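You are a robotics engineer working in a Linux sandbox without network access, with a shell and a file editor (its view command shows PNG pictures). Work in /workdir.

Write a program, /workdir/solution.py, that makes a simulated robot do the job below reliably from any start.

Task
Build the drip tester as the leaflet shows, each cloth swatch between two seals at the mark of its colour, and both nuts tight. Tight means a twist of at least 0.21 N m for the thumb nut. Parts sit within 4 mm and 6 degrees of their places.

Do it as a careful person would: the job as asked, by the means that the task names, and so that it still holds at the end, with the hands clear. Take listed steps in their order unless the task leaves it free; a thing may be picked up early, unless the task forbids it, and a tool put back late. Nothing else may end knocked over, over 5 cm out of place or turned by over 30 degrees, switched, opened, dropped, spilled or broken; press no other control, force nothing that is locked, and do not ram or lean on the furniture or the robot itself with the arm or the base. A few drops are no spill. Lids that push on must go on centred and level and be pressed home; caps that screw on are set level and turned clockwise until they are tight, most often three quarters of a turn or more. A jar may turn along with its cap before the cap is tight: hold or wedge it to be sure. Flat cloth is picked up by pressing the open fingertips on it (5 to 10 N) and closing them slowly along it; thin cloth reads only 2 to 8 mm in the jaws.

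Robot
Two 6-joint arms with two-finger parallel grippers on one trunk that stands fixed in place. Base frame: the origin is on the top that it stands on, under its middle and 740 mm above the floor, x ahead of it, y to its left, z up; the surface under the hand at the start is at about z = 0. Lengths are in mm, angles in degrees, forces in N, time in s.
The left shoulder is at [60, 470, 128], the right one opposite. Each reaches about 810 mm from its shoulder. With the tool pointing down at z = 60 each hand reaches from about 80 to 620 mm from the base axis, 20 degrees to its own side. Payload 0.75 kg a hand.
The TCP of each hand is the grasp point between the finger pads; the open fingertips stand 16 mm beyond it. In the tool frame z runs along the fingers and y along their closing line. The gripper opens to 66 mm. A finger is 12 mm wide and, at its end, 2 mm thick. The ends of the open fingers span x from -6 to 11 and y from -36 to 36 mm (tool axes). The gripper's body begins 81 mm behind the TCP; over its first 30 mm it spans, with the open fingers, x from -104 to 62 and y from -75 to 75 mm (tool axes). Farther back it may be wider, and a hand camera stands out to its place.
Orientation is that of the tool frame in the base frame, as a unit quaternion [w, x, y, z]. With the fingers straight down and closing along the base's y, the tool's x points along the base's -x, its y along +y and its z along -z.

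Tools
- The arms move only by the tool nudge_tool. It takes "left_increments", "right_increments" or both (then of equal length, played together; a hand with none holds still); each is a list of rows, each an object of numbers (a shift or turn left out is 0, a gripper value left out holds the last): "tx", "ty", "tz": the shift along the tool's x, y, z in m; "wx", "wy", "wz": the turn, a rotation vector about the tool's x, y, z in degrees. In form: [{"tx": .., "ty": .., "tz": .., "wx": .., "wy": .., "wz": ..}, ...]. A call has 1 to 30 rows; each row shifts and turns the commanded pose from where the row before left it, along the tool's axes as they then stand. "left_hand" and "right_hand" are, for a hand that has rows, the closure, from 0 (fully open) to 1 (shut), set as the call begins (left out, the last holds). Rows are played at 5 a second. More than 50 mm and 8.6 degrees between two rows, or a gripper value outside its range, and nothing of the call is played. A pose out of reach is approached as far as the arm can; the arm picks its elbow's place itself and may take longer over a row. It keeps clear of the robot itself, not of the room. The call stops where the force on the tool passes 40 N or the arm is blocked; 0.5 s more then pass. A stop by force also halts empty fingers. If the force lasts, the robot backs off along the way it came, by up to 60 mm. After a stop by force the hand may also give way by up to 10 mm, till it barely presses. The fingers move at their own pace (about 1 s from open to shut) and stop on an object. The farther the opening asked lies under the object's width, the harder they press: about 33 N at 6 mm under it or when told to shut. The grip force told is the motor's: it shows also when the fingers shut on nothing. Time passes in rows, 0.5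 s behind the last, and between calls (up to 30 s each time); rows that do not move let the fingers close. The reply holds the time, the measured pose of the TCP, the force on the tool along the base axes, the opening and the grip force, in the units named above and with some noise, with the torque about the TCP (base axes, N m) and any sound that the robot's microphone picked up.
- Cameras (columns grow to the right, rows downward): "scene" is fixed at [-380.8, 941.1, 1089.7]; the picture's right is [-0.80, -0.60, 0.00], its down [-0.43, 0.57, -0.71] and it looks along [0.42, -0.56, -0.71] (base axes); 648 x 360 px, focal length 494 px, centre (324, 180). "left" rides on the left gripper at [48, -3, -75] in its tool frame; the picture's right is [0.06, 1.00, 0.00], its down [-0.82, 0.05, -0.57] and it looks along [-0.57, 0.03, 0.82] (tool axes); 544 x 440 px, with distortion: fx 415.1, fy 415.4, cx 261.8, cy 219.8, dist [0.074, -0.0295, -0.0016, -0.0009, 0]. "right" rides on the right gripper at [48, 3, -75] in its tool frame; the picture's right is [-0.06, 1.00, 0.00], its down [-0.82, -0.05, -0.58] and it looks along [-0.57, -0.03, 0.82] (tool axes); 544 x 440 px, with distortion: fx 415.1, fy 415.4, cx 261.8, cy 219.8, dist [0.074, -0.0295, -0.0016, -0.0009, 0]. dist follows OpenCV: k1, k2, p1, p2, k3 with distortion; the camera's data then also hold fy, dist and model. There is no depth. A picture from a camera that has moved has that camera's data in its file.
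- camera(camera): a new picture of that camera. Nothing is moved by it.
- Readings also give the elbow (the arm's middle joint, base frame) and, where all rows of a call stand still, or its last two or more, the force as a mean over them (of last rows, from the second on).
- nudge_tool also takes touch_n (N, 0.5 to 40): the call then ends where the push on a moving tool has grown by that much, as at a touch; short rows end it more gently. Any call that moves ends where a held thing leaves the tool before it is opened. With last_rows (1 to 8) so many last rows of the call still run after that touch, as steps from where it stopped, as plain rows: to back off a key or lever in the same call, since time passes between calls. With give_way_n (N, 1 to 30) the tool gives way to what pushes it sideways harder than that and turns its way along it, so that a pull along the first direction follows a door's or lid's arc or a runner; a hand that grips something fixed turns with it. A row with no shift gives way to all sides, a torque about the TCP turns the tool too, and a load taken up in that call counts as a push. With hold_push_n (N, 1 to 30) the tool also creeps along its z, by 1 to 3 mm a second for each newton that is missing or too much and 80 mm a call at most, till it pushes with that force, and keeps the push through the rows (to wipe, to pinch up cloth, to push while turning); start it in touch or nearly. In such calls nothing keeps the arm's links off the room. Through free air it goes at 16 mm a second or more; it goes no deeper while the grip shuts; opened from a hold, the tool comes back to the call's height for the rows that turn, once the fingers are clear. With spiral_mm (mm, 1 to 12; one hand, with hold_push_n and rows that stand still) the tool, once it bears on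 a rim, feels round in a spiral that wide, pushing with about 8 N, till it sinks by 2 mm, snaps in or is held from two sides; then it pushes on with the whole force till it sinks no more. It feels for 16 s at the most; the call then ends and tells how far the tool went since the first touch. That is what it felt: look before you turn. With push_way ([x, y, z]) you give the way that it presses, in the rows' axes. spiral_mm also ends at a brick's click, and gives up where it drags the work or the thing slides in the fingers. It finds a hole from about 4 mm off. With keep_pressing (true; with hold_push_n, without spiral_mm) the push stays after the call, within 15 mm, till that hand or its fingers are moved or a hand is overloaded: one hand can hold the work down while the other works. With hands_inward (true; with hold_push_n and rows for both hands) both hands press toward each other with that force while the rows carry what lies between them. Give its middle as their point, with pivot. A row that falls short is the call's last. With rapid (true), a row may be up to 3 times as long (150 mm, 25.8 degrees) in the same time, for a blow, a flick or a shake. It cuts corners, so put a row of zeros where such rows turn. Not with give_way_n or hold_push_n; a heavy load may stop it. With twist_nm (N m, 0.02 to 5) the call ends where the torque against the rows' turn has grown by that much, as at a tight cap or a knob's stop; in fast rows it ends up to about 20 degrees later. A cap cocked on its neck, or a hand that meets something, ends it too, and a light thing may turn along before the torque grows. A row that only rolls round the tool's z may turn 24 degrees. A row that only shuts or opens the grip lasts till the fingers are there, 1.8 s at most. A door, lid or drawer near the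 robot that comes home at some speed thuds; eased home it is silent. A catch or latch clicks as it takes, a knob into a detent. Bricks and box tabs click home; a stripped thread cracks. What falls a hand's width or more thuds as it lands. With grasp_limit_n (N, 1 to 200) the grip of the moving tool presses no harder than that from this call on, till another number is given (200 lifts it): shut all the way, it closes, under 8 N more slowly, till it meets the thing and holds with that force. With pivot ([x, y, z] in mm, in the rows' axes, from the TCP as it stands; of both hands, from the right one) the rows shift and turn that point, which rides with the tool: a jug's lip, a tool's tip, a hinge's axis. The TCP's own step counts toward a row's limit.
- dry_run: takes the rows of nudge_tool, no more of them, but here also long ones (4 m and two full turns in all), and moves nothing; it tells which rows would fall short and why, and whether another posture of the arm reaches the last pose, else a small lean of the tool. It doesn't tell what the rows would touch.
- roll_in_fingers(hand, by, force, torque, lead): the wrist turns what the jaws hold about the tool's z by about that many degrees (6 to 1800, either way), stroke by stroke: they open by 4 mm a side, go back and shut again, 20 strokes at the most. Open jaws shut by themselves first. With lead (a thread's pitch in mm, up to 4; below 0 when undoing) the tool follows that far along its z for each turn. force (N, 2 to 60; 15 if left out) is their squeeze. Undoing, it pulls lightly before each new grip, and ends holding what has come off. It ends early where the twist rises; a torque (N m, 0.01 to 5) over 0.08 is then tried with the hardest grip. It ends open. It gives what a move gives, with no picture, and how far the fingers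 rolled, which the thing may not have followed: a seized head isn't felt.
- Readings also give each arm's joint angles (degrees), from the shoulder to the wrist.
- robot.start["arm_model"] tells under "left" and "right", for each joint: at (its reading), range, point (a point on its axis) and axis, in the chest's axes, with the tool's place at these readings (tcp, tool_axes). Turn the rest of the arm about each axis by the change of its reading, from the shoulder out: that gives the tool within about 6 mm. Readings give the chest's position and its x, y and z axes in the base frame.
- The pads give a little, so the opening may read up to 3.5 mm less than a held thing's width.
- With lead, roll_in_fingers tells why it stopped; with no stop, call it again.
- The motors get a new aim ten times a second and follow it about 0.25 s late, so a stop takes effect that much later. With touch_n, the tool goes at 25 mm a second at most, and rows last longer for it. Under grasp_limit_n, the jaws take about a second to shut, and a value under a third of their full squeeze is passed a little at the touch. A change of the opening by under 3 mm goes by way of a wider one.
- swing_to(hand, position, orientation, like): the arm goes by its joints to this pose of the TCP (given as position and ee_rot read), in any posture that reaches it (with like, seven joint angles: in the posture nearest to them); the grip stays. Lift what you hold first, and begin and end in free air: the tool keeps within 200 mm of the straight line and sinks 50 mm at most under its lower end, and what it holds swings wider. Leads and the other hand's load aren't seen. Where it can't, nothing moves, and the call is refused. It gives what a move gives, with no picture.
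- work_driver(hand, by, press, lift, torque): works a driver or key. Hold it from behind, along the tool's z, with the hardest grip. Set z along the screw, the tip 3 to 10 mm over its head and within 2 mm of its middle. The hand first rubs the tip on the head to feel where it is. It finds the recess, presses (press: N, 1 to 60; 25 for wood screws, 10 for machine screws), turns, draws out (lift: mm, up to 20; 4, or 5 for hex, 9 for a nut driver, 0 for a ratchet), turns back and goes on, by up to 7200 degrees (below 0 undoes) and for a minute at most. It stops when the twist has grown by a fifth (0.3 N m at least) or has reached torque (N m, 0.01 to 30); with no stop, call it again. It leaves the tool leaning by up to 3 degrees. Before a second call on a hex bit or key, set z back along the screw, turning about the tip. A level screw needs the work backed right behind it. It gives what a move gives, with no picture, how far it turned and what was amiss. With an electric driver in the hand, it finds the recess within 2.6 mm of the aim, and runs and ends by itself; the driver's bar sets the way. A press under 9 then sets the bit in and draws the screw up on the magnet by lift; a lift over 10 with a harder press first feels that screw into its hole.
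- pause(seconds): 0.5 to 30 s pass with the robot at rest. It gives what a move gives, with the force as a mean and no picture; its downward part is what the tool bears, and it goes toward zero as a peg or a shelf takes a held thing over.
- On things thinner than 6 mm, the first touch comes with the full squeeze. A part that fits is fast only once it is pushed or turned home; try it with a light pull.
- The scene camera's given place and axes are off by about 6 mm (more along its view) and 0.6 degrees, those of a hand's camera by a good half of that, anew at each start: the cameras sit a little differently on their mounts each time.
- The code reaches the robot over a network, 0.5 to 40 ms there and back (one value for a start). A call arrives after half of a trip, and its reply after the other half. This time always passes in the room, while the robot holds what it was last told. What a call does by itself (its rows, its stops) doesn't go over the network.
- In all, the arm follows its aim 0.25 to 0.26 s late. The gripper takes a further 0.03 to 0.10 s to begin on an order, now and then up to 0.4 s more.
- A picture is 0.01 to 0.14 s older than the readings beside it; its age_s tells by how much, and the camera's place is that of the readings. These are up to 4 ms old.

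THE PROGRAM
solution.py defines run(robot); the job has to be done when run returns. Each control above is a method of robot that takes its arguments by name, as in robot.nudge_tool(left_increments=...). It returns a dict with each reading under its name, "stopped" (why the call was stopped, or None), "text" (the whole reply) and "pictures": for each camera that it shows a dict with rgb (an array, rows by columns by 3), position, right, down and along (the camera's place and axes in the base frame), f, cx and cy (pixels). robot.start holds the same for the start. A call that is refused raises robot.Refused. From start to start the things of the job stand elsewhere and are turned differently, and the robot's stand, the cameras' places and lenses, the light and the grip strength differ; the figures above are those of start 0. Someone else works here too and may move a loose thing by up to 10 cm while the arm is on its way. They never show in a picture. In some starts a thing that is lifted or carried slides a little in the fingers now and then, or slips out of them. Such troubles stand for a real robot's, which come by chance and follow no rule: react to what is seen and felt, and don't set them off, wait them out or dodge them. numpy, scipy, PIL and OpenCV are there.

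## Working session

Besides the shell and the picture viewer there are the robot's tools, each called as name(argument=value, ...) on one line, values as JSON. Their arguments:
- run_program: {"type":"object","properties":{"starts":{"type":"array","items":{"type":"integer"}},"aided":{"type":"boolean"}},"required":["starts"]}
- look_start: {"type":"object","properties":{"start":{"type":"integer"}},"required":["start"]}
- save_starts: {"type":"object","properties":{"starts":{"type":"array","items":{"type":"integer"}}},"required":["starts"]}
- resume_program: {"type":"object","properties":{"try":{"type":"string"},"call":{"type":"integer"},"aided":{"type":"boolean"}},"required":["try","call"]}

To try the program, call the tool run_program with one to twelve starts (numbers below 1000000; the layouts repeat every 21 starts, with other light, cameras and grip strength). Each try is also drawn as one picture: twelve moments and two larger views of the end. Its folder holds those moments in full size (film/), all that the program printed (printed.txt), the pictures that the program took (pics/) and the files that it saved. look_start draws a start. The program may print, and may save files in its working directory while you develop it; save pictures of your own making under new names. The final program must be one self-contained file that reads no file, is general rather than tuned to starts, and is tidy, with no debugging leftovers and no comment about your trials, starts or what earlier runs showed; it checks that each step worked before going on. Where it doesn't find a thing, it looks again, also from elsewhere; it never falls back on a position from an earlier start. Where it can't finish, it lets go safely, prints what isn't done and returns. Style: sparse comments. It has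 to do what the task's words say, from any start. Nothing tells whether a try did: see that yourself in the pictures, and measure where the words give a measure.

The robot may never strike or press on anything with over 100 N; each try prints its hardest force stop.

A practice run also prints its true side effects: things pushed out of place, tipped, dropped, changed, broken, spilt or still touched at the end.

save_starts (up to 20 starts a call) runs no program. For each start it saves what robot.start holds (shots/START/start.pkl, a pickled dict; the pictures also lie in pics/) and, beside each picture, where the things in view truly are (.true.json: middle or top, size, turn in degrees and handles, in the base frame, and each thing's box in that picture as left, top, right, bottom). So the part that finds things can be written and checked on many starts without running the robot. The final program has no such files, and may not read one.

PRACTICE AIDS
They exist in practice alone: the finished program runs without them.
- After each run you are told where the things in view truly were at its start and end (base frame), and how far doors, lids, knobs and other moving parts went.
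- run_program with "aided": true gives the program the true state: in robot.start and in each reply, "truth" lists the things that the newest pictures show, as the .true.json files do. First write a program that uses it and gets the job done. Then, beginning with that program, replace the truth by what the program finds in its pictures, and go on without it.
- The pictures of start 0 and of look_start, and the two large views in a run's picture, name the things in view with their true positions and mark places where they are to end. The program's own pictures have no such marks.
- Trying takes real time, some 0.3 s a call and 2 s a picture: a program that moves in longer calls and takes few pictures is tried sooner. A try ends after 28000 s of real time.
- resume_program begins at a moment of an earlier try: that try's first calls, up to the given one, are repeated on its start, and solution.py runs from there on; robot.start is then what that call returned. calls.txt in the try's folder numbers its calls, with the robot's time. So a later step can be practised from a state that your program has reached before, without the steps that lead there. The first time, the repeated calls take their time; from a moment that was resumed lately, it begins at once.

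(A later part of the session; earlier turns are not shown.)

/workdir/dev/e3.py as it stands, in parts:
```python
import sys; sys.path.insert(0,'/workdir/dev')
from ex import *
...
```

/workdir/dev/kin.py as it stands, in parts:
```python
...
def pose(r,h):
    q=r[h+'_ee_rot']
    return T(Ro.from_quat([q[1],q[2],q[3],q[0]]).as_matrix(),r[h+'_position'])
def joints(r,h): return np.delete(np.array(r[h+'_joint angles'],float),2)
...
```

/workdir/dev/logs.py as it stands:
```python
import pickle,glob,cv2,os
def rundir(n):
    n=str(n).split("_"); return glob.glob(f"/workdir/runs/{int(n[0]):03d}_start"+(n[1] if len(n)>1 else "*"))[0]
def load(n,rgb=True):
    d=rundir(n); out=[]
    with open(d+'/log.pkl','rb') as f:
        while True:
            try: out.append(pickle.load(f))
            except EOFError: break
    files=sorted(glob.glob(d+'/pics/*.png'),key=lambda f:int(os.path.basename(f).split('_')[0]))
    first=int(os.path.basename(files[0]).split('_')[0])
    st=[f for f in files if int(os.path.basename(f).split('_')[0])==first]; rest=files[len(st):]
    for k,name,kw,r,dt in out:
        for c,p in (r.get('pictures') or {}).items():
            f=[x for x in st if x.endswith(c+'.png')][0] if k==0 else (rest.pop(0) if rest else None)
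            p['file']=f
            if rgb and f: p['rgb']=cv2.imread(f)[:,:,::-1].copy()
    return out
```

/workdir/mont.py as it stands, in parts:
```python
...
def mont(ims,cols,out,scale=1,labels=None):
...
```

View /workdir/tmp/m.png

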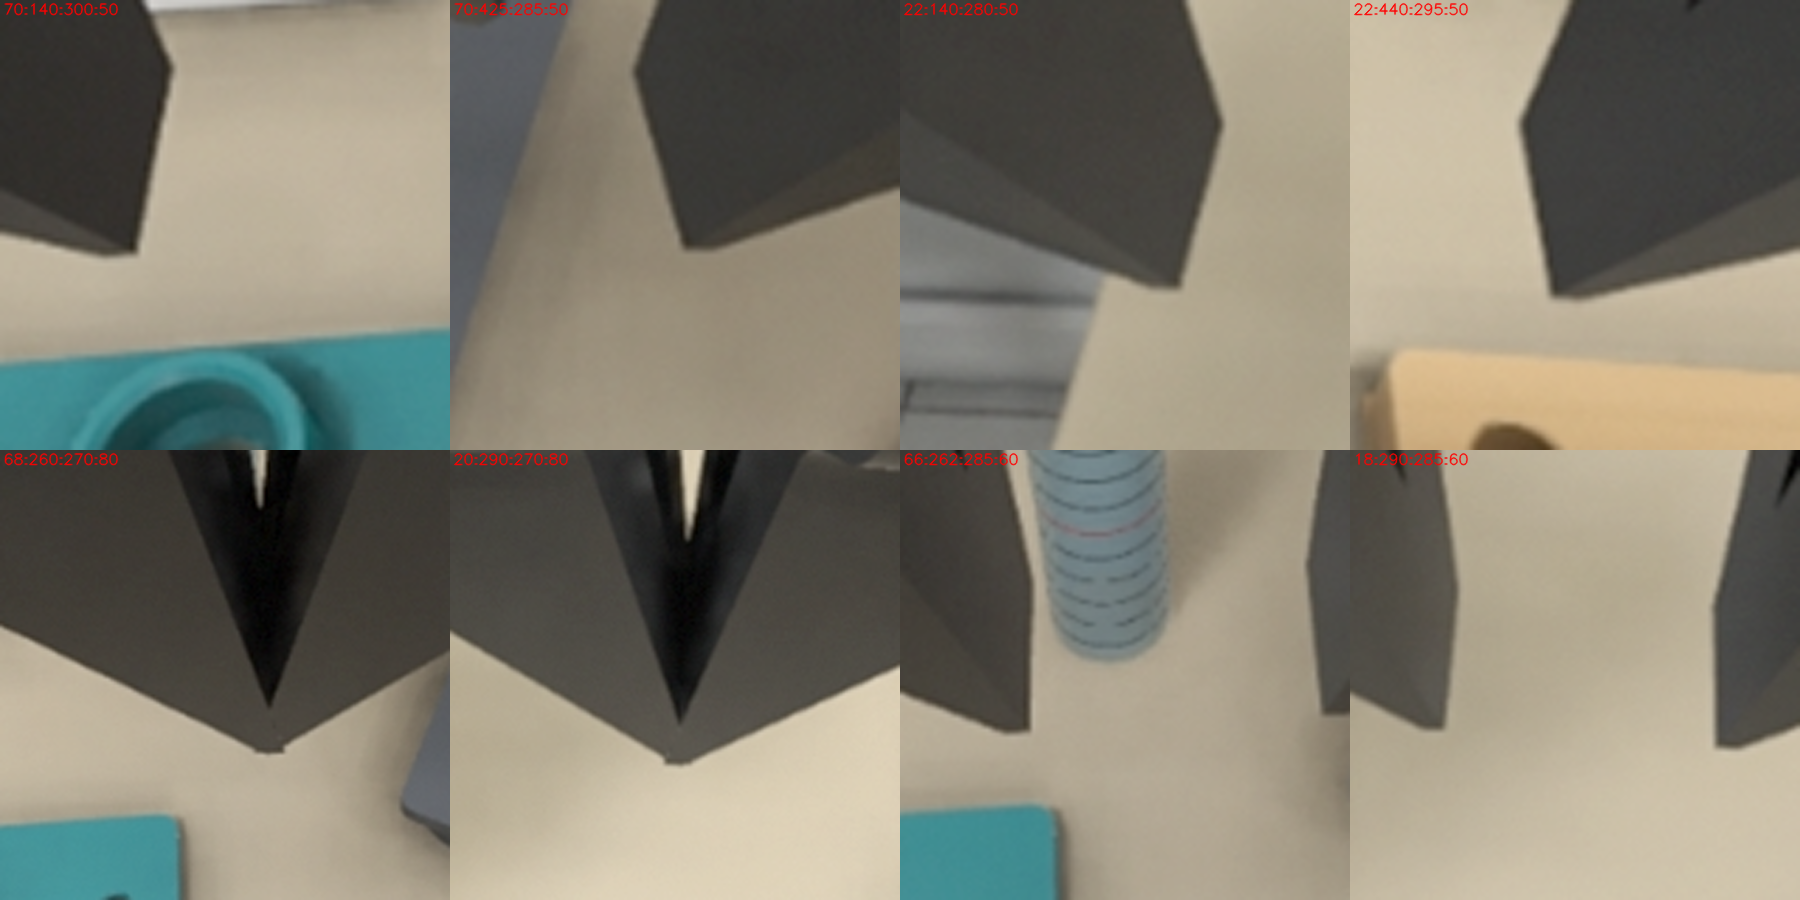

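```bash
cd /workdir; mkdir -p src; cat > src/a_geom.py <<'EOF'
"""Builds the drip tester with two arms, guided by the hand cameras.

Lengths are in mm and angles in degrees; poses are 4x4 matrices in the base frame.
"""
import itertools

import cv2
import numpy as np
from numpy.linalg import inv, norm
from scipy.spatial import ConvexHull
from scipy.spatial.transform import Rotation

# ---------------------------------------------------------------- geometry

DEG = np.pi / 180
UP = np.array([0.0, 0.0, 1.0])


def rot_x(angle):
    c, s = np.cos(angle * DEG), np.sin(angle * DEG)
    return np.array([[1, 0, 0], [0, c, -s], [0, s, c]])


def rot_y(angle):
    c, s = np.cos(angle * DEG), np.sin(angle * DEG)
    return np.array([[c, 0, s], [0, 1, 0], [-s, 0, c]])


def rot_z(angle):
    c, s = np.cos(angle * DEG), np.sin(angle * DEG)
    return np.array([[c, -s, 0], [s, c, 0], [0, 0, 1]])


def frame(position=(0, 0, 0), rotation=np.eye(3)):
    pose = np.eye(4)
    pose[:3, :3], pose[:3, 3] = rotation, position
    return pose


def shifted(pose, by):
    return frame(pose[:3, 3] + by, pose[:3, :3])


def apply(pose, points):
    return np.asarray(points) @ pose[:3, :3].T + pose[:3, 3]


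def rotvec(rotation):
    return Rotation.from_matrix(rotation).as_rotvec(degrees=True)


def from_rotvec(vector):
    return Rotation.from_rotvec(vector, degrees=True).as_matrix()


def heading(vector):
    return np.arctan2(vector[1], vector[0]) / DEG


def wrap(angle):
    return (angle + 180) % 360 - 180


def angle_between(a, b):
    return np.arctan2(norm(np.cross(a, b)), np.dot(a, b)) / DEG


def stepped(pose, step):
    """The pose shifted along and turned about its own axes."""
    return pose @ frame(step[:3], from_rotvec(step[3:]))


def step_between(a, b):
    relative = inv(a) @ b
    return np.r_[relative[:3, 3], rotvec(relative[:3, :3])]


def twists(pose):
    """Columns: the motion (about the origin) that each entry of a step gives."""
    axes = pose[:3, :3]
    return np.block([[axes, np.cross(pose[:3, 3], axes.T).T * DEG], [np.zeros((3, 3)), axes * DEG]])


# -------------------------------------------------------------- kinematics

SIDE = {"left": -1, "right": 1}
SHOULDER = {"left": np.array([60.0, 470, 128]), "right": np.array([60.0, -470, 128])}
UPPER_ARM, FOREARM, HAND = np.array([60.0, 0, 300]), 300.0, 199.7
JOINT_MIN = np.array([-175.0, -104, 2, -175, -105, -175])
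JOINT_MAX = np.array([175.0, 70, 178, 175, 126, 175])
DOWN = np.diag([-1.0, 1, -1])


def chain(hand, q):
    """The tool's pose, the joints' axes and a point on each axis."""
    s = SIDE[hand]
    waist = rot_z(s * q[0])
    upper = waist @ rot_y(q[1])
    fore = upper @ rot_y(q[2])
    rolled = fore @ rot_z(s * q[3])
    tool = rolled @ rot_y(q[4]) @ rot_z(s * q[5])
    shoulder = SHOULDER[hand]
    elbow = shoulder + upper @ UPPER_ARM
    wrist = elbow + FOREARM * fore[:, 2]
    axes = np.array([s * UP, waist[:, 1], waist[:, 1], s * fore[:, 2], rolled[:, 1], s * tool[:, 2]])
    return frame(wrist + HAND * tool[:, 2], tool), axes, np.array([shoulder, shoulder, elbow, wrist, wrist, wrist])


def forward(hand, q):
    return chain(hand, q)[0]


def inverse(hand, pose):
    """Joint angles with the elbow up, or None where the pose is out of reach."""
    wrist = pose[:3, 3] - HAND * pose[:3, 2] - SHOULDER[hand]
    upper, reach = norm(UPPER_ARM), norm(wrist)
    if not 60 < reach < upper + FOREARM - 1:
        return None
    crank = np.arctan2(UPPER_ARM[0], UPPER_ARM[2]) / DEG
    waist = heading(wrist)
    shoulder = (np.arccos(wrist[2] / reach)
                - np.arccos((upper**2 + reach**2 - FOREARM**2) / (2 * upper * reach))) / DEG - crank
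    elbow = 180 + crank - np.arccos((upper**2 + FOREARM**2 - reach**2) / (2 * upper * FOREARM)) / DEG
    w = (rot_z(waist) @ rot_y(shoulder + elbow)).T @ pose[:3, :3]
    s = SIDE[hand]
    q = np.array([s * waist, shoulder, elbow, s * heading(w[:, 2]),
                  np.arccos(np.clip(w[2, 2], -1, 1)) / DEG, s * heading([-w[2, 0], w[2, 1]])])
    return q if np.all(q > JOINT_MIN) and np.all(q < JOINT_MAX) else None


def tool_pose(position, yaw, tilt=0):
    """The fingers point down, tilted toward the heading `yaw`; the camera rides behind."""
    return frame(position, rot_z(yaw) @ rot_y(-tilt) @ DOWN)


EOF
cat > src/b_shapes.py <<'EOF'
# ------------------------------------------------------------------ shapes

TABLE, WHITE, BLACK, GREY, TEAL, ORANGE, BLUE, YELLOW, BRASS, GLASS, WOOD, STEEL, MIRROR, BORE, VAGUE = range(15)


class Shape:
    """Surfaces to cast rays at, with samples of their edges."""

    def __init__(self):
        self.cones, self.discs, self.prisms = np.zeros((0, 8)), np.zeros((0, 7)), []
        self.points, self.tangents = np.zeros((0, 3)), np.zeros((0, 3))
        self.centre, self.radius = np.zeros(3), 0.0

    def add_edge(self, points, tangents):
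        self.points = np.vstack([self.points, points])
        self.tangents = np.vstack([self.tangents, np.broadcast_to(tangents, points.shape)])
        self.centre = (self.points.min(0) + self.points.max(0)) / 2
        self.radius = norm(self.points - self.centre, axis=1).max() + 4

    def line(self, a, b, spacing=4.0):
        a, b = np.asarray(a, float), np.asarray(b, float)
        count = max(1, round(norm(b - a) / spacing))
        self.add_edge(a + np.outer((np.arange(count) + 0.5) / count, b - a), (b - a) / norm(b - a))

    def circle(self, x, y, radius, z, arc=0.0):
        t = np.linspace(0, 2 * np.pi, 16 + 4 * int(radius / 3), endpoint=False) + 0.01
        t = t[np.abs(np.cos(t)) >= arc]
        self.add_edge(np.c_[x + radius * np.cos(t), y + radius * np.sin(t), z + 0 * t],
                      np.c_[-np.sin(t), np.cos(t), 0 * t])

    def lathe(self, profile, x=0.0, y=0.0, arc=0.0):
        """Rows of the profile: radius, height, material of the face up to the next row.

        With `arc`, only the sectors where |cos| of the azimuth exceeds it are there.
        """
        for (r0, z0, material), (r1, z1, _) in zip(profile, profile[1:]):
            if z0 == z1:
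                self.discs = np.vstack([self.discs, [x, y, min(r0, r1), max(r0, r1), z0, arc, material]])
            else:
                self.cones = np.vstack([self.cones, [x, y, r0, z0, (r1 - r0) / (z1 - z0), z1, arc, material]])
        for radius, z in dict.fromkeys(row[:2] for row in profile if row[0] > 0):
            self.circle(x, y, radius, z, arc)
        return self

    def prism(self, lower, upper, material, holes=(), spacing=4.0):
        """The convex body between two loops; holes (x, y, radius) go through along z."""
        for loop in (lower, upper):
            for a, b in zip(loop, np.roll(loop, 1, 0)):
                self.line(a, b, spacing)
        for a, b in zip(lower, upper):
            if norm(b - a) > 20:
                self.line(a, b, spacing)
        planes = np.unique(ConvexHull(np.vstack([lower, upper])).equations.round(6), axis=0)
        self.prisms.append((planes, holes, material))
        for x, y, radius in holes:
            self.lathe([(radius, upper[0][2], material), (radius, lower[0][2], material)], x, y)
        return self

    def slab(self, size, z0, z1, material, corner=0.0, holes=(), x=0.0, y=0.0):
        t = np.arange(3) * 45 if corner else np.zeros(1)
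        loop = np.array([(rot_z(90 * k) @ [corner * np.cos(a * DEG), corner * np.sin(a * DEG), 0])
                         + [x + sx * (size[0] / 2 - corner), y + sy * (size[1] / 2 - corner), 0]
                         for k, (sx, sy) in enumerate([(1, 1), (-1, 1), (-1, -1), (1, -1)]) for a in t])
        return self.prism(loop + z0 * UP, loop + z1 * UP, material, holes)

    def edges(self, eye):
        """The fixed edge samples and those of the round faces' outlines as seen from `eye`."""
        points, tangents = [self.points], [self.tangents]
        for x, y, r0, z0, slope, z1, arc, _ in self.cones:
            cosine = (r0 + slope * (eye[2] - z0)) / (np.hypot(eye[0] - x, eye[1] - y) + 1e-9)
            if abs(cosine) < 1 and not arc and abs(z1 - z0) > 3:
                count = int(abs(z1 - z0) / 4) + 1
                rise = (np.arange(count) + 0.5) / count * (z1 - z0)
                for sign in (-1, 1):
                    t = np.arctan2(eye[1] - y, eye[0] - x) + sign * np.arccos(cosine)
                    way = np.array([slope * np.cos(t), slope * np.sin(t), 1])
                    points.append([x + r0 * np.cos(t), y + r0 * np.sin(t), z0] + np.outer(rise, way))
                    tangents.append(np.tile(way / norm(way), (count, 1)))
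        return np.vstack(points), np.vstack(tangents)

    def cast(self, eye, rays):
        """Range and material of what each ray meets first."""
        dx, dy, dz = (rays[:, k:k + 1] for k in range(3))
        ranges, materials = [], []
        with np.errstate(all="ignore"):
            if len(self.cones):
                x, y, r0, z0, slope, z1, arc, material = self.cones.T
                ox, oy, level = eye[0] - x, eye[1] - y, r0 + slope * (eye[2] - z0)
                a = dx**2 + dy**2 - (slope * dz)**2
                b = ox * dx + oy * dy - level * slope * dz
                root = np.sqrt(b**2 - a * (ox**2 + oy**2 - level**2))
                for t in ((-b - root) / a, (-b + root) / a):
                    z = eye[2] + t * dz
                    hit = (t > 0) & ((z - z0) * (z - z1) <= 0) & (np.abs(ox + t * dx) >= arc * r0)
                    ranges.append(np.where(hit, t, np.inf))
                    materials.append(material)
            if len(self.discs):
                x, y, r0, r1, z, arc, material = self.discs.T
                t = (z - eye[2]) / dz
                px = eye[0] - x + t * dx
                r = np.hypot(px, eye[1] - y + t * dy)
                ranges.append(np.where((t > 0) & (r >= r0) & (r <= r1) & (np.abs(px) >= arc * r), t, np.inf))
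                materials.append(material)
            for planes, holes, material in self.prisms:
                rate = rays @ planes[:, :3].T + 1e-12
                t = -(planes[:, :3] @ eye + planes[:, 3]) / rate
                enter = np.where(rate < 0, t, -np.inf).max(1)
                hit = (enter > 0) & (enter < np.where(rate > 0, t, np.inf).min(1))
                for x, y, radius in holes:
                    hit &= np.hypot(eye[0] - x + enter * rays[:, 0], eye[1] - y + enter * rays[:, 1]) > radius
                ranges.append(np.where(hit, enter, np.inf)[:, None])
                materials.append([material])
        ranges = np.hstack(ranges)
        first = ranges.argmin(1)
        return ranges[np.arange(len(rays)), first], np.concatenate(materials).astype(int)[first]


def pipe(outer, inner, z0, z1, material):
    return [(r, z, material) for r, z in [(inner, z0), (outer, z0), (outer, z1), (inner, z1), (inner, z0)]]


def solid(material, *profile):
    return [(r, z, material) for r, z in profile]


EOF
cat > dev/pm.py <<'EOF'
# parametrised models for measuring
P0=dict(rod=100,st=40,bt=12,rr=4,rody=0,rtop=127,ringo=24,ringi=21,ringh=3,labx=120,laby0=-54,laby1=-34,mkx=40,mkw=22,mky0=-50,mky1=-38,
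 wt=10,wh=12,wbo=10,wbi=5.5,wwi=23.5,wwo=27.5,wwh=22,warc=.68,cw=4,tt=12,th=12,trh=5,tso=20,tsi=16,
 yt=7,yh=7.5,yso=20,ysi=16,cupi=17,cupf=3,sli=5,seali=13,hoopi=18,hoopz=4,tubei=12,
 nr=16,nz=5,nh=16,nb=10,ni=4.5,fsr=6,fsz=12,fnr=12,fnz=20,frz=48,fri=23,kl=140,kw=40,kh=26,khx=50,khr=8,
 ft0=11,ft1=1,fa=19,fay=18,fb=-14,fby=4,fc=19,fcy=3,fy0=0,fy1=0,fz1=16,ftk=1.6)
def models(P):
    g=type('G',(),P); S={}
    b=Shape().slab((260,116),0,g.bt,GREY,2).slab((2*g.labx,g.laby1-g.laby0),g.bt,g.bt+.1,WHITE,y=(g.laby0+g.laby1)/2)
    for s,m in ((-1,BLUE),(1,ORANGE)):
        b.slab((2*g.mkw,g.mky1-g.mky0),g.bt,g.bt+.2,m,2,x=s*g.mkx,y=(g.mky0+g.mky1)/2)
        b.lathe([(g.rr,g.bt,MIRROR),(g.rr,g.rtop-13,STEEL),(g.rr,g.rtop-1,STEEL),(g.rr-1,g.rtop,STEEL),(0,g.rtop,STEEL)],s*g.rod,g.rody)
        b.lathe(pipe(g.ringo,g.ringi,g.bt,g.bt+g.ringh,GREY),s*g.st,g.rody)
    S['base']=b
    w=Shape().slab((248,56),0,g.wt,WHITE,g.cw,[(s*x,0,r) for s in (-1,1) for x,r in ((g.st,g.wh),(g.rod,g.wbi))])
    t=Shape().slab((248,56),0,g.tt,TEAL,g.cw,[(s*x,0,r) for s in (-1,1) for x,r in ((g.st,g.th),(g.rod,g.trh))])
    y=Shape().slab((122,42),17-g.yt,17,GREY,g.cw,[(s*g.st,0,g.yh) for s in (-1,1)])
    for s in (-1,1):
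        w.lathe(pipe(g.wbo,g.wbi,g.wt,34,WHITE),s*g.rod).lathe(pipe(g.wwo,g.wwi,g.wt,g.wt+g.wwh,WHITE),s*g.st,arc=g.warc)
        t.lathe(pipe(g.tso,g.tsi,g.tt,28,TEAL),s*g.st)
        y.lathe(pipe(g.yso,g.ysi,0,17-g.yt,GREY),s*g.st)
    S.update(white=w,teal=t,yoke=y)
    S['cup']=Shape().lathe(solid(WHITE,(0,0),(20,0),(20,36),(g.cupi,36),(g.cupi,g.cupf),(0,g.cupf)))
    S['sleeve']=Shape().lathe([(g.sli,0,STEEL),(10,0,MIRROR),(10,50,STEEL),(g.sli,50,BORE),(g.sli,0,BORE)])
    S['seal']=Shape().lathe(pipe(22,g.seali,0,8,BLACK))
    for n,m in (('blue',BLUE),('orange',ORANGE)): S[n]=Shape().lathe(solid(m,(0,0),(22,0),(22,8),(g.hoopi,8),(g.hoopi,g.hoopz),(0,g.hoopz)))
    S['tube']=Shape().lathe(pipe(15,g.tubei,0,120,GLASS))
    S['nut']=Shape().lathe(solid(BRASS,(g.ni,0),(g.nb,0),(g.nb,g.nz),(g.nr,g.nz),(g.nr,g.nh))+[(g.ni,g.nh,BORE),(g.ni,0,BORE)])
    S['funnel']=Shape().lathe(solid(YELLOW,(3,0),(g.fsr,0),(g.fsr,g.fsz),(g.fnr,g.fsz),(g.fnr,g.fnz),(26,g.frz),(26,56),(g.fri,56),(g.fri,g.frz),(4,g.fnz-4),(3,0)))
    S['block']=Shape().slab((g.kl,g.kw),0,g.kh,WOOD,4,[(s*g.khx,0,g.khr) for s in (-1,1)])
    for s in (-1,1):
        f=Shape(); V=np.array([[g.fa,g.fay,-25],[g.ft0,g.fy0+g.ftk,16],[g.ft0,g.fy0,16],[g.ft1,g.fy1,g.fz1],[g.fb,g.fby,-25],[g.fc,g.fcy,-25],[0,30,-25]])*[1,s,1]
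        for i in (0,2,3): f.line(V[i],V[i+1],1.5 if i!=2 else .7)
        f.prisms.append((ConvexHull(V).equations,(),BLACK)); f.radius+=20; S['finger%d'%s]=f
    return S
EOF
cat > dev/boot.py <<'EOF'
import sys; sys.path.insert(0,'/workdir/dev')
for f in ('src/a_geom.py','src/b_shapes.py','dev/pm.py'): exec(open('/workdir/'+f).read())
from logs import *
import pickle
np.set_printoptions(precision=2,suppress=True,linewidth=170)
def rpose(r,h):
    q=r[h+'_ee_rot']; return frame(r[h+'_position'],Rotation.from_quat([q[1],q[2],q[3],q[0]]).as_matrix())
def cpose(p): return frame(p['position'],np.array([p['right'],p['down'],p['along']]).T)
MOUNT={h:frame([48,3*s,-74.5],rot_z(3.45*s)@rot_y(-35.1)@rot_z(90)) for h,s in SIDE.items()}
class V:
    def __init__(s,p):
        s.K=np.array([[p['f'],0,p['cx']],[0,p['fy'],p['cy']],[0,0,1]]); m=cv2.initUndistortRectifyMap(s.K,np.array(p['dist']),None,s.K,(544,440),cv2.CV_32FC1)
        s.rgb=cv2.remap(p['rgb'],*m,cv2.INTER_CUBIC,borderMode=cv2.BORDER_REPLICATE); s.im=cv2.GaussianBlur(s.rgb.astype(np.float32),(0,0),.7)
    def proj(s,C,P):
        c=(P-C[:3,3])@C[:3,:3]; return (c@s.K.T)[:,:2]/np.maximum(c[:,2:],1),c
    def rays(s,C,uv):
        d=np.c_[uv,np.ones(len(uv))]@inv(s.K).T@C[:3,:3].T; return d/norm(d,axis=1)[:,None]
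def cast(scene,eye,rays):
    t=np.where(rays[:,2]<0,-eye[2]/np.minimum(rays[:,2],-1e-9),1e5); m=np.zeros(len(rays),int); o=m-1
    for i,(sh,M) in enumerate(scene):
        e=(eye-M[:3,3])@M[:3,:3]; d=rays@M[:3,:3]; c=sh.centre-e
        k=np.flatnonzero(c@c-np.maximum(d@c,0)**2<sh.radius**2)
        if len(k):
            tt,mm=sh.cast(e,d[k]); b=tt<t[k]; k=k[b]; t[k]=tt[b]; m[k]=mm[b]; o[k]=i
    return t,m,o
def samples(v,C,scene,i,allvis=False,wide=2):
    sh,M=scene[i]; P,Tn=sh.edges(apply(inv(M),C[:3,3])); W=apply(M,P); uv,c=v.proj(C,W); t=v.proj(C,W+.1*Tn@M[:3,:3].T)[0]-uv
    n=np.c_[t[:,1],-t[:,0]]/(norm(t,axis=1)[:,None]+1e-12)
    k=np.flatnonzero((c[:,2]>20)&(uv[:,0]>12)&(uv[:,0]<532)&(uv[:,1]>12)&(uv[:,1]<428))
    if not len(k): return k,P[k],n[k],k,k
    R=[cast(scene,C[:3,3],v.rays(C,uv[k]+d*n[k])) for d in (-.15,.15,-wide,wide)]; rg=norm(c[k],axis=1)
    ok=(np.minimum(R[0][0],R[1][0])>rg-3)&(((R[0][2]==i)&(R[0][0]<rg+3))|((R[1][2]==i)&(R[1][0]<rg+3)))
    if not allvis: ok&=(R[0][1]!=R[1][1])&(R[0][1]==R[2][1])&(R[1][1]==R[3][1])
    return k[ok],P[k[ok]],n[k[ok]],R[0][1][ok],R[1][1][ok]
def search(v,uv,n,R):
    o=np.arange(-R-1,R+1.01,.5); Q=(uv[:,None]+o[None,:,None]*n[:,None]).astype(np.float32)
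    c=cv2.remap(v.im,Q[...,0],Q[...,1],cv2.INTER_CUBIC,borderMode=cv2.BORDER_REPLICATE); g=norm(c[:,2:]-c[:,:-2],axis=2); o=o[1:-1]
    pk=(g[:,1:-1]>=g[:,2:])&(g[:,1:-1]>g[:,:-2]); sc=np.where(pk,np.minimum(g[:,1:-1],60)*np.exp(-.5*(o[1:-1]/R)**2),0); j=sc.argmax(1)+1; a=np.arange(len(uv))
    l,m,r=g[a,j-1],g[a,j],g[a,j+1]
    return o[j]+.25*(l-r)/np.minimum(l-2*m+r,-1e-6),np.where(sc.max(1)>0,np.clip((m-4)/10,0,1),0)
def jac(v,C,W,n):
    uv,c=v.proj(C,W); f=np.diag(v.K)[:2]; a=n*f/c[:,2:]; J=np.c_[a,-(a*c[:,:2]).sum(1)/c[:,2]]@C[:3,:3].T
    return uv,np.c_[J,np.cross(W,J)]
def draw(v,C,scene,z=2,box=None,allvis=True):
    im=cv2.resize((255*(v.rgb[:,:,::-1]/255.)**.75).astype(np.uint8),None,fx=z,fy=z,interpolation=cv2.INTER_CUBIC)
    for i in range(len(scene)):
        k,P,n,a,b=samples(v,C,scene,i,allvis); uv=v.proj(C,apply(scene[i][1],P))[0]
        for u,nn in zip(uv,n):
            t=np.array([-nn[1],nn[0]]); p=[tuple(((u+s*t+.5)*z*16-8).astype(int).tolist()) for s in (-.8,.8)]; cv2.line(im,*p,(0,0,255),1,cv2.LINE_AA,4)
    if box is not None: im=im[max(0,box[1])*z:box[3]*z,max(0,box[0])*z:box[2]*z]
    return cv2.rotate(im,cv2.ROTATE_180)
NAME={'drip tester base':'base','white lower plate':'white','teal upper plate':'teal','tube yoke':'yoke','drip cup':'cup','spacer sleeve':'sleeve','rubber seal':'seal','blue swatch hoop':'blue','orange swatch hoop':'orange','water tube':'tube','funnel':'funnel'}
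def fingers(S,M,w): return [(S['finger%d'%s],M@frame([0,s*w/2,0])) for s in (-1,1)]
EOF
cat > dev/t4.py <<'EOF'
from boot import *
from scipy.optimize import least_squares
d=pickle.load(open('/workdir/shots/0/start.pkl','rb'))
for h in SIDE: print(step_between(MOUNT[h],inv(rpose(d,h))@cpose(d['pictures'][h])))
# finger model + mounts
P=dict(P0); S=models(P); sets=[]
for run,ks in (('6_18',(22,14,16,18)),('6_18',(70,62,64,66)),('6_7',(20,12,14,16)),('6_7',(113,105,107,109))):
    L=load(run); h=L[ks[0]][2]['camera']; sets.append((h,[(V(L[k][3]['pictures'][h]),w) for k,w in zip(ks,(65.9,50.1,33,16.9))]))
for i in range(40):
    d=pickle.load(open(f'/workdir/shots/{i}/start.pkl','rb'))
    for h in SIDE: sets.append((h,[(V(d['pictures'][h]),65.9)]))
def fpts(S,w):
    return np.vstack([S['finger%d'%s].points+[0,s*w/2,0] for s in (-1,1)]),np.vstack([S['finger%d'%s].tangents for s in (-1,1)])
def nrm(v,C,W,Tn):
    uv=v.proj(C,W)[0]; t=v.proj(C,W+.1*Tn)[0]-uv; return uv,np.c_[t[:,1],-t[:,0]]/norm(t,axis=1)[:,None]
def inside(uv): return (uv[:,0]>14)&(uv[:,0]<530)&(uv[:,1]>12)&(uv[:,1]<428)
X=np.zeros((len(sets),6)); sig=np.array([2,2,4,.25,.25,.25])
for j,(h,vs) in enumerate(sets):
    v,w=vs[0]; W,Tn=fpts(S,w); best=(-1e9,0); g=np.clip(v.im.max(2),40,110); W=W[::3];Tn=Tn[::3]; sg=np.sign(W[:,1])
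    for dz in np.arange(-14,14.1,2):
        uv,n=nrm(v,stepped(MOUNT[h],[0,0,dz,0,0,0]),W,Tn); n=n*sg[:,None]
        sh=np.array(list(itertools.product(np.arange(-36,37,3),repeat=2))); f=lambda o:cv2.remap(g,*np.moveaxis((uv[None]+sh[:,None]+o*n).astype(np.float32),2,0),cv2.INTER_LINEAR,borderMode=cv2.BORDER_REPLICATE)
        sc=np.abs((f(5)-f(-5)).mean(1)); k=sc.argmax()
        if sc[k]>best[0]: best=(sc[k],[-sh[k,0]*(103-dz)/415,-sh[k,1]*(103-dz)/415,dz])
    X[j,:3]=best[1]
keys=['ft0','ft1','fa','fay','fb','fby','fy0','fy1','fz1']; ps=np.array([2,2,3,5,3,3,1,1,.5])
for it,R in enumerate([10,10,8,6,5,4,3,3,2,2]):
    S=models(P); Sd=[models({**P,k:P[k]+1e-3}) for k in keys]; nk=len(keys)
    H=np.zeros((nk+6*len(sets),)*2); g=np.zeros(len(H)); rr=[]
    for j,(h,vs) in enumerate(sets):
        C=stepped(MOUNT[h],X[j]); idx=np.r_[:nk,nk+6*j:nk+6*j+6]
        for v,w in vs:
            W,Tn=fpts(S,w); uv,n=nrm(v,C,W,Tn); uv,J=jac(v,C,W,n); r,wt=search(v,uv,n,R); wt=wt*inside(uv)/(1+(r/(R/4))**2)/4
            A=np.c_[np.array([((fpts(s,w)[0]-W)*J[:,:3]).sum(1)*1e3 for s in Sd]).T,-J@twists(C)]
            H[np.ix_(idx,idx)]+=A.T@(A*wt[:,None]); g[idx]+=A.T@(wt*r); rr.append(np.median(np.abs(r[inside(uv)])))
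    s=np.r_[ps,np.tile(sig,len(sets))]; H+=np.diag(1/s**2); g-=np.r_[[P[k]-P0[k] for k in keys],X.ravel()]/s**2
    dx=np.linalg.solve(H,g); X+=dx[nk:].reshape(-1,6)
    for k,e in zip(keys,dx): P[k]+=e
print({k:round(P[k],2) for k in keys}); print(np.sqrt(np.diag(inv(H)))[:nk]); print(np.percentile(rr,[50,90,100]),rr[:16]); print(X[:4]); print(X.mean(0),X.std(0),np.abs(X).max(0))
pickle.dump((P,X),open('/workdir/tmp/fing.pkl','wb'))
EOF
cd dev; time python3 t4.py 2>&1 | cut -c1-600
```

```text
[ 0.31 -0.37  0.25  0.13 -0.11 -0.07]
[-0.4   0.35  0.02  0.03 -0.02 -0.15]
{'ft0': np.float64(8.88), 'ft1': np.float64(-1.08), 'fa': np.float64(16.98), 'fay': np.float64(19.84), 'fb': np.float64(-15.79), 'fby': np.float64(4.07), 'fy0': np.float64(0.07), 'fy1': np.float64(0.0), 'fz1': np.float64(15.97)}
[0.25 0.28 0.29 0.47 0.32 0.08 0.06 0.05 0.23]
[0.11 0.17 0.27] [np.float64(0.10491219907999039), np.float64(0.10673696547746658), np.float64(0.10503361374139786), np.float64(0.16973412781953812), np.float64(0.26545876264572144), np.float64(0.15822219848632812), np.float64(0.14655064046382904), np.float64(0.166575126349926), np.float64(0.1536010503768921), np.float64(0.12274156510829926), np.float64(0.11950400471687317), np.float64(0.19554587453603745), np.float64(0.1085195541381836), np.float64(0.12095382064580917), np.float64(0.10576527938246727), np.float64(0.16573310643434525)]
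[[ 2.53 -0.88 -1.51 -0.13  0.17 -0.04]
 [-1.47 -2.98  5.99  0.01 -0.18 -0.29]
 [-0.38  0.13 -6.04 -0.11 -0.03  0.3 ]
 [-0.95  1.26 -2.25  0.12 -0.05  0.25]]
[ 0.06  0.05 -0.58 -0.    0.01  0.04] [2.18 1.87 4.26 0.07 0.1  0.18] [ 5.94  4.71 11.13  0.16  0.22  0.4 ]
real	0m11.788s
user	0m10.636s
sys	0m1.011s
```

```bash
cd /workdir/dev; cat > t5.py <<'EOF'
from boot import *
P,XF=pickle.load(open('/workdir/tmp/fing.pkl','rb')); S=models(P)
def mount(d,h):
    v=V(d['pictures'][h]); w=65.9
    W=np.vstack([S['finger%d'%s].points+[0,s*w/2,0] for s in (-1,1)]);Tn=np.vstack([S['finger%d'%s].tangents for s in (-1,1)])
    def nrm(C):
        uv=v.proj(C,W)[0]; t=v.proj(C,W+.1*Tn)[0]-uv; return uv,np.c_[t[:,1],-t[:,0]]/norm(t,axis=1)[:,None]
    best=(-1,0); g=np.clip(v.im.max(2),40,110); x=np.zeros(6); sig=np.array([2,2,4,.25,.25,.25])
    for dz in np.arange(-14,14.1,2):
        uv,n=nrm(stepped(MOUNT[h],[0,0,dz,0,0,0])); n=n*np.sign(W[:,1:2])
        sh=np.array(list(itertools.product(np.arange(-36,37,3),repeat=2))); f=lambda o:cv2.remap(g,*np.moveaxis((uv[None]+sh[:,None]+o*n).astype(np.float32),2,0),cv2.INTER_LINEAR,borderMode=cv2.BORDER_REPLICATE)
        sc=np.abs((f(5)-f(-5)).mean(1)); k=sc.argmax()
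        if sc[k]>best[0]: best=(sc[k],[-sh[k,0]*(103-dz)/415,-sh[k,1]*(103-dz)/415,dz])
    x[:3]=best[1]
    for R in (8,6,4,3,2,2):
        C=stepped(MOUNT[h],x); uv,n=nrm(C); uv,J=jac(v,C,W,n); r,wt=search(v,uv,n,R); wt=wt*(uv[:,0]>14)*(uv[:,0]<530)*(uv[:,1]<428)/(1+(r/(R/4))**2)/4; A=-J@twists(C)
        x+=np.linalg.solve(A.T@(A*wt[:,None])+np.diag(1/sig**2),A.T@(wt*r)-x/sig**2)
    return stepped(MOUNT[h],x)
runs={}
for run in ('5','6_7','6_18'):
    L=load(run); st=L[0][3]; objs={}
    for k,n,kw,r,dt in L:
        for t in r.get('truth',[]):
            if t['tilt']==0: objs[(NAME[t['name']],tuple(t['centre'][:2]))]=frame([*t['centre'][:2],0],rot_z(t['yaw']))
    objs=[(k[0],M) for k,M in objs.items()]
    X={h:mount(st,h) for h in SIDE}; pics=[]; last=st
    for k,n,kw,r,dt in L:
        if n=='nudge_tool': last=r
        if n=='camera' and kw['camera']!='scene':
            h=kw['camera']; p=r['pictures'][h]; Mr=cpose(p)@inv(MOUNT[h])
            if last[h+'_grip_width']<60 or (run=='5' and k==63): continue
            pics.append(dict(k=k,h=h,v=V(p),read=rpose(last,h),cread=cpose(p),q=np.delete(last[h+'_joint angles'],2),C=rpose(last,h)@X[h],X=X[h],F=last[h+'_force']))
    runs[run]=dict(objs=objs,pics=pics)
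def scene_of(R,p,C=None): return [(S[n],M) for n,M in R['objs']]+fingers(S,(p['C'] if C is None else C)@inv(p['X']),65.9)
for run,R in runs.items():
    for p in R['pics']:
        v=p['v']; sc=scene_of(R,p); UV=[];N=[]
        for i in range(len(R['objs'])):
            k,Pp,n,a,b=samples(v,p['C'],sc,i); UV.append(v.proj(p['C'],apply(sc[i][1],Pp))[0]); N.append(n)
        UV=np.vstack(UV);N=np.vstack(N); p['n']=len(UV)
        if len(UV)<15: continue
        im=cv2.GaussianBlur(v.im,(0,0),1.5); sh=np.array(list(itertools.product(np.arange(-60,61,2),repeat=2)))
        f=lambda o:cv2.remap(im,*np.moveaxis((UV[None]+sh[:,None]+o*N).astype(np.float32),2,0),cv2.INTER_LINEAR,borderMode=cv2.BORDER_REPLICATE)
        s=np.minimum(norm(f(2)-f(-2),axis=2),35).mean(1); d=sh[s.argmax()]
        p['C']=stepped(p['C'],[0,0,0,d[1]/415/DEG,-d[0]/415/DEG,0]); p['C0']=p['C']; x=np.zeros(6); sig=np.array([6,6,6,2,2,2])
        for Rr in (10,8,6,4,3):
            sc=scene_of(R,p); H=np.diag(1/sig**2); g=-x/sig**2; rs=[]
            for i in range(len(R['objs'])):
                k,Pp,n,a,b=samples(v,p['C'],sc,i)
                if not len(k): continue
                uv,J=jac(v,p['C'],apply(sc[i][1],Pp),n); r,w=search(v,uv,n,Rr); w=w/(1+(r/(Rr/3))**2)/4; A=-J@twists(p['C']); H=H+A.T@(A*w[:,None]); g=g+A.T@(w*r); rs+=list(r)
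            x+=np.linalg.solve(H,g); p['C']=stepped(p['C0'],x)
        print(run,p['k'],len(rs),d,np.median(np.abs(rs)).round(1),end=' | ')
pickle.dump(runs,open('/workdir/tmp/ba0.pkl','wb'))
sys.path.insert(0,'/workdir'); from mont import mont
R=runs['5']; mont([draw(p['v'],p['C'],scene_of(R,p)) for p in R['pics'] if p['k'] in (8,53,89,97)],2,'/workdir/tmp/m.png',.85)
EOF
time python3 t5.py 2>&1 | tr -s ' ' | cut -c1-3800
```

```text
5 8 263 [4 4] 1.2 | 5 10 214 [-22 8] 0.7 | 5 14 40 [4 4] 0.1 | 5 16 54 [0 8] 0.3 | 5 18 62 [-8 14] 0.4 | 5 21 145 [10 12] 0.5 | 5 23 122 [4 0] 0.7 | 5 27 170 [-4 12] 0.9 | 5 29 358 [-6 8] 0.8 | 5 33 144 [ 0 16] 0.4 | 5 35 285 [-10 8] 1.0 | 5 37 993 [-10 12] 0.7 | 5 41 200 [0 8] 0.7 | 5 51 185 [16 -8] 0.3 | 5 53 151 [ 6 -10] 0.4 | 5 55 107 [-12 -20] 0.5 | 5 59 139 [16 -6] 0.5 | 5 61 119 [ 6 -6] 0.6 | 5 65 94 [-4 8] 0.3 | 5 69 20 [14 4] 0.5 | 5 71 71 [ 0 -8] 0.4 | 5 73 310 [ 4 -4] 1.1 | 5 77 52 [ 20 -12] 0.3 | 5 79 109 [ 10 -10] 0.4 | 5 83 56 [28 0] 0.3 | 5 85 87 [24 -6] 0.2 | 5 89 1090 [18 -2] 0.9 | 5 91 1361 [12 -8] 0.7 | 5 95 480 [ 22 -18] 0.6 | 5 97 1312 [14 -4] 0.9 | 6_7 20 375 [-10 -10] 1.3 | 6_7 22 927 [10 12] 0.8 | 6_7 24 849 [ 2 -14] 0.5 | 6_7 26 763 [ 4 14] 0.9 | 6_7 28 851 [-6 14] 0.9 | 6_7 30 881 [ 2 -14] 0.7 | 6_7 32 901 [ 10 -10] 0.9 | 6_7 34 927 [ 4 -14] 0.7 | 6_7 36 784 [ 6 -12] 0.5 | 6_7 38 1140 [-2 -2] 1.1 | 6_7 40 1024 [ -2 -10] 0.9 | 6_7 42 829 [-8 4] 0.6 | 6_7 44 797 [-8 10] 1.1 | 6_7 46 840 [ 6 -16] 0.6 | 6_7 48 764 [ 2 12] 0.9 | 6_7 50 857 [-6 -2] 0.6 | 6_7 52 891 [ 4 12] 0.6 | 6_7 54 840 [ 0 10] 0.8 | 6_7 56 928 [-8 2] 0.5 | 6_7 60 872 [ 4 -8] 1.1 | 6_7 63 800 [ 4 -6] 1.1 | 6_7 66 740 [ 6 -8] 1.1 | 6_7 69 750 [ 4 -6] 1.0 | 6_7 72 793 [ 4 -6] 1.2 | 6_7 75 866 [ 4 -8] 1.2 | 6_7 78 952 [ 2 -6] 1.2 | 6_7 81 1023 [ 0 -4] 1.2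 | 6_7 84 979 [-2 -6] 1.3 | 6_7 87 1020 [ 2 -8] 1.2 | 6_7 90 1018 [ 2 -8] 1.2 | 6_7 93 957 [ 2 -6] 1.2 | 6_7 96 870 [ 4 -8] 1.2 | 6_7 99 801 [ 4 -6] 1.2 | 6_7 102 735 [ 4 -6] 1.0 | 6_7 113 72 [-8 14] 0.9 | 6_7 115 1176 [-16 6] 1.0 | 6_7 117 999 [-16 4] 1.0 | 6_7 119 1016 [-14 0] 1.0 | 6_7 121 1220 [-18 2] 1.0 | 6_7 123 1153 [-16 2] 0.8 | 6_7 125 1155 [-16 0] 1.0 | 6_7 127 1204 [-16 2] 1.0 | 6_7 129 1060 [-18 4] 1.2 | 6_7 131 1167 [-18 2] 0.8 | 6_7 133 813 [-10 -2] 0.7 | 6_7 135 1106 [-18 -2] 1.0 | 6_7 137 1005 [-14 -2] 0.6 | 6_7 139 1092 [-14 0] 0.5 | 6_7 141 1100 [-16 2] 0.9 | 6_7 143 1310 [-20 2] 1.0 | 6_7 145 1064 [-14 0] 0.7 | 6_7 147 1085 [-18 4] 1.1 | 6_7 149 1376 [-16 4] 0.6 | 6_18 6 1137 [-4 -2] 0.7 | 6_18 8 1138 [-4 -2] 0.7 | 6_18 10 1140 [-4 -2] 0.7 | 6_18 22 31 [ 0 -4] 0.5 | 6_18 24 848 [-6 2] 0.6 | 6_18 26 1085 [-2 -2] 0.6 | 6_18 28 816 [ 0 -6] 0.4 | 6_18 30 940 [ 0 -4] 0.5 | 6_18 32 1046 [-2 -2] 0.9 | 6_18 34 1187 [ 2 -6] 0.5 | 6_18 36 981 [-2 -2] 0.8 | 6_18 38 1167 [-2 -2] 0.6 | 6_18 40 1062 [ 2 -6] 0.5 | 6_18 42 919 [ 0 -4] 0.5 | 6_18 44 912 [-2 -2] 0.7 | 6_18 46 982 [ 0 -4] 0.5 | 6_18 48 1008 [-2 2] 1.3 | 6_18 50 956 [-2 -4] 0.7 | 6_18 52 1203 [ 0 -4] 0.4 | 6_18 54 1031 [ 0 -2] 0.5 | 6_18 56 1242 [ 0 -4] 0.5 | 6_18 58 987 [ 2 -4] 0.5 | 6_18 70 383 [ -2 -10] 0.4 | 6_18 72 1303 [ 4 -8] 0.5 | 6_18 74 790 [-6 -4] 0.5 | 6_18 76 1380 [ 6 -6] 0.6 | 6_18 78 980 [ 2 -10] 0.6 | 6_18 80 1103 [-2 -6] 0.6 | 6_18 82 923 [10 -2] 0.7 | 6_18 85 1004 [ 6 10] 1.0 | 6_18 88 773 [10 -4] 1.0 | 6_18 90 1136 [6 2] 1.1 | 6_18 92 1081 [6 2] 1.0 | 6_18 94 859 [ 8 -4] 1.1 | 6_18 96 996 [ 6 -10] 0.4 | 6_18 98 843 [ 8 10] 0.7 | 6_18 100 1088 [ 6 -6] 0.9 | 6_18 102 918 [ 0 -4] 0.5 | 6_18 104 847 [ -2 -10] 0.5 | 6_18 106 1094 [ 4 -4] 1.3 | 6_18 108 1092 [ 2 -8] 0.5 | 6_18 112 974 [-2 -8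] 0.5 | 6_18 115 912 [-4 -8] 0.5 | 6_18 118 802 [ -4 -10] 0.5 | 6_18 121 812 [-4 -8] 0.4 | 6_18 124 862 [-2 -8] 0.5 | 6_18 127 971 [-2 -8] 0.5 | 6_18 130 1050 [-2 -8] 0.5 | 6_18 133 1121 [-2 -8] 0.5 | 6_18 136 1145 [-2 -8] 0.6 | 6_18 139 1167 [ -2 -10] 0.6 | 6_18 142 1150 [-2 -8] 0.5 | 6_18 145 1068 [-2 -8] 0.5 | 6_18 148 996 [-2 -8] 0.5 | 6_18 151 915 [-2 -8] 0.5 | 6_18 154 800 [-4 -8] 0.5 | 
real	1m22.180s
user	1m19.280s
sys	0m7.790s
```

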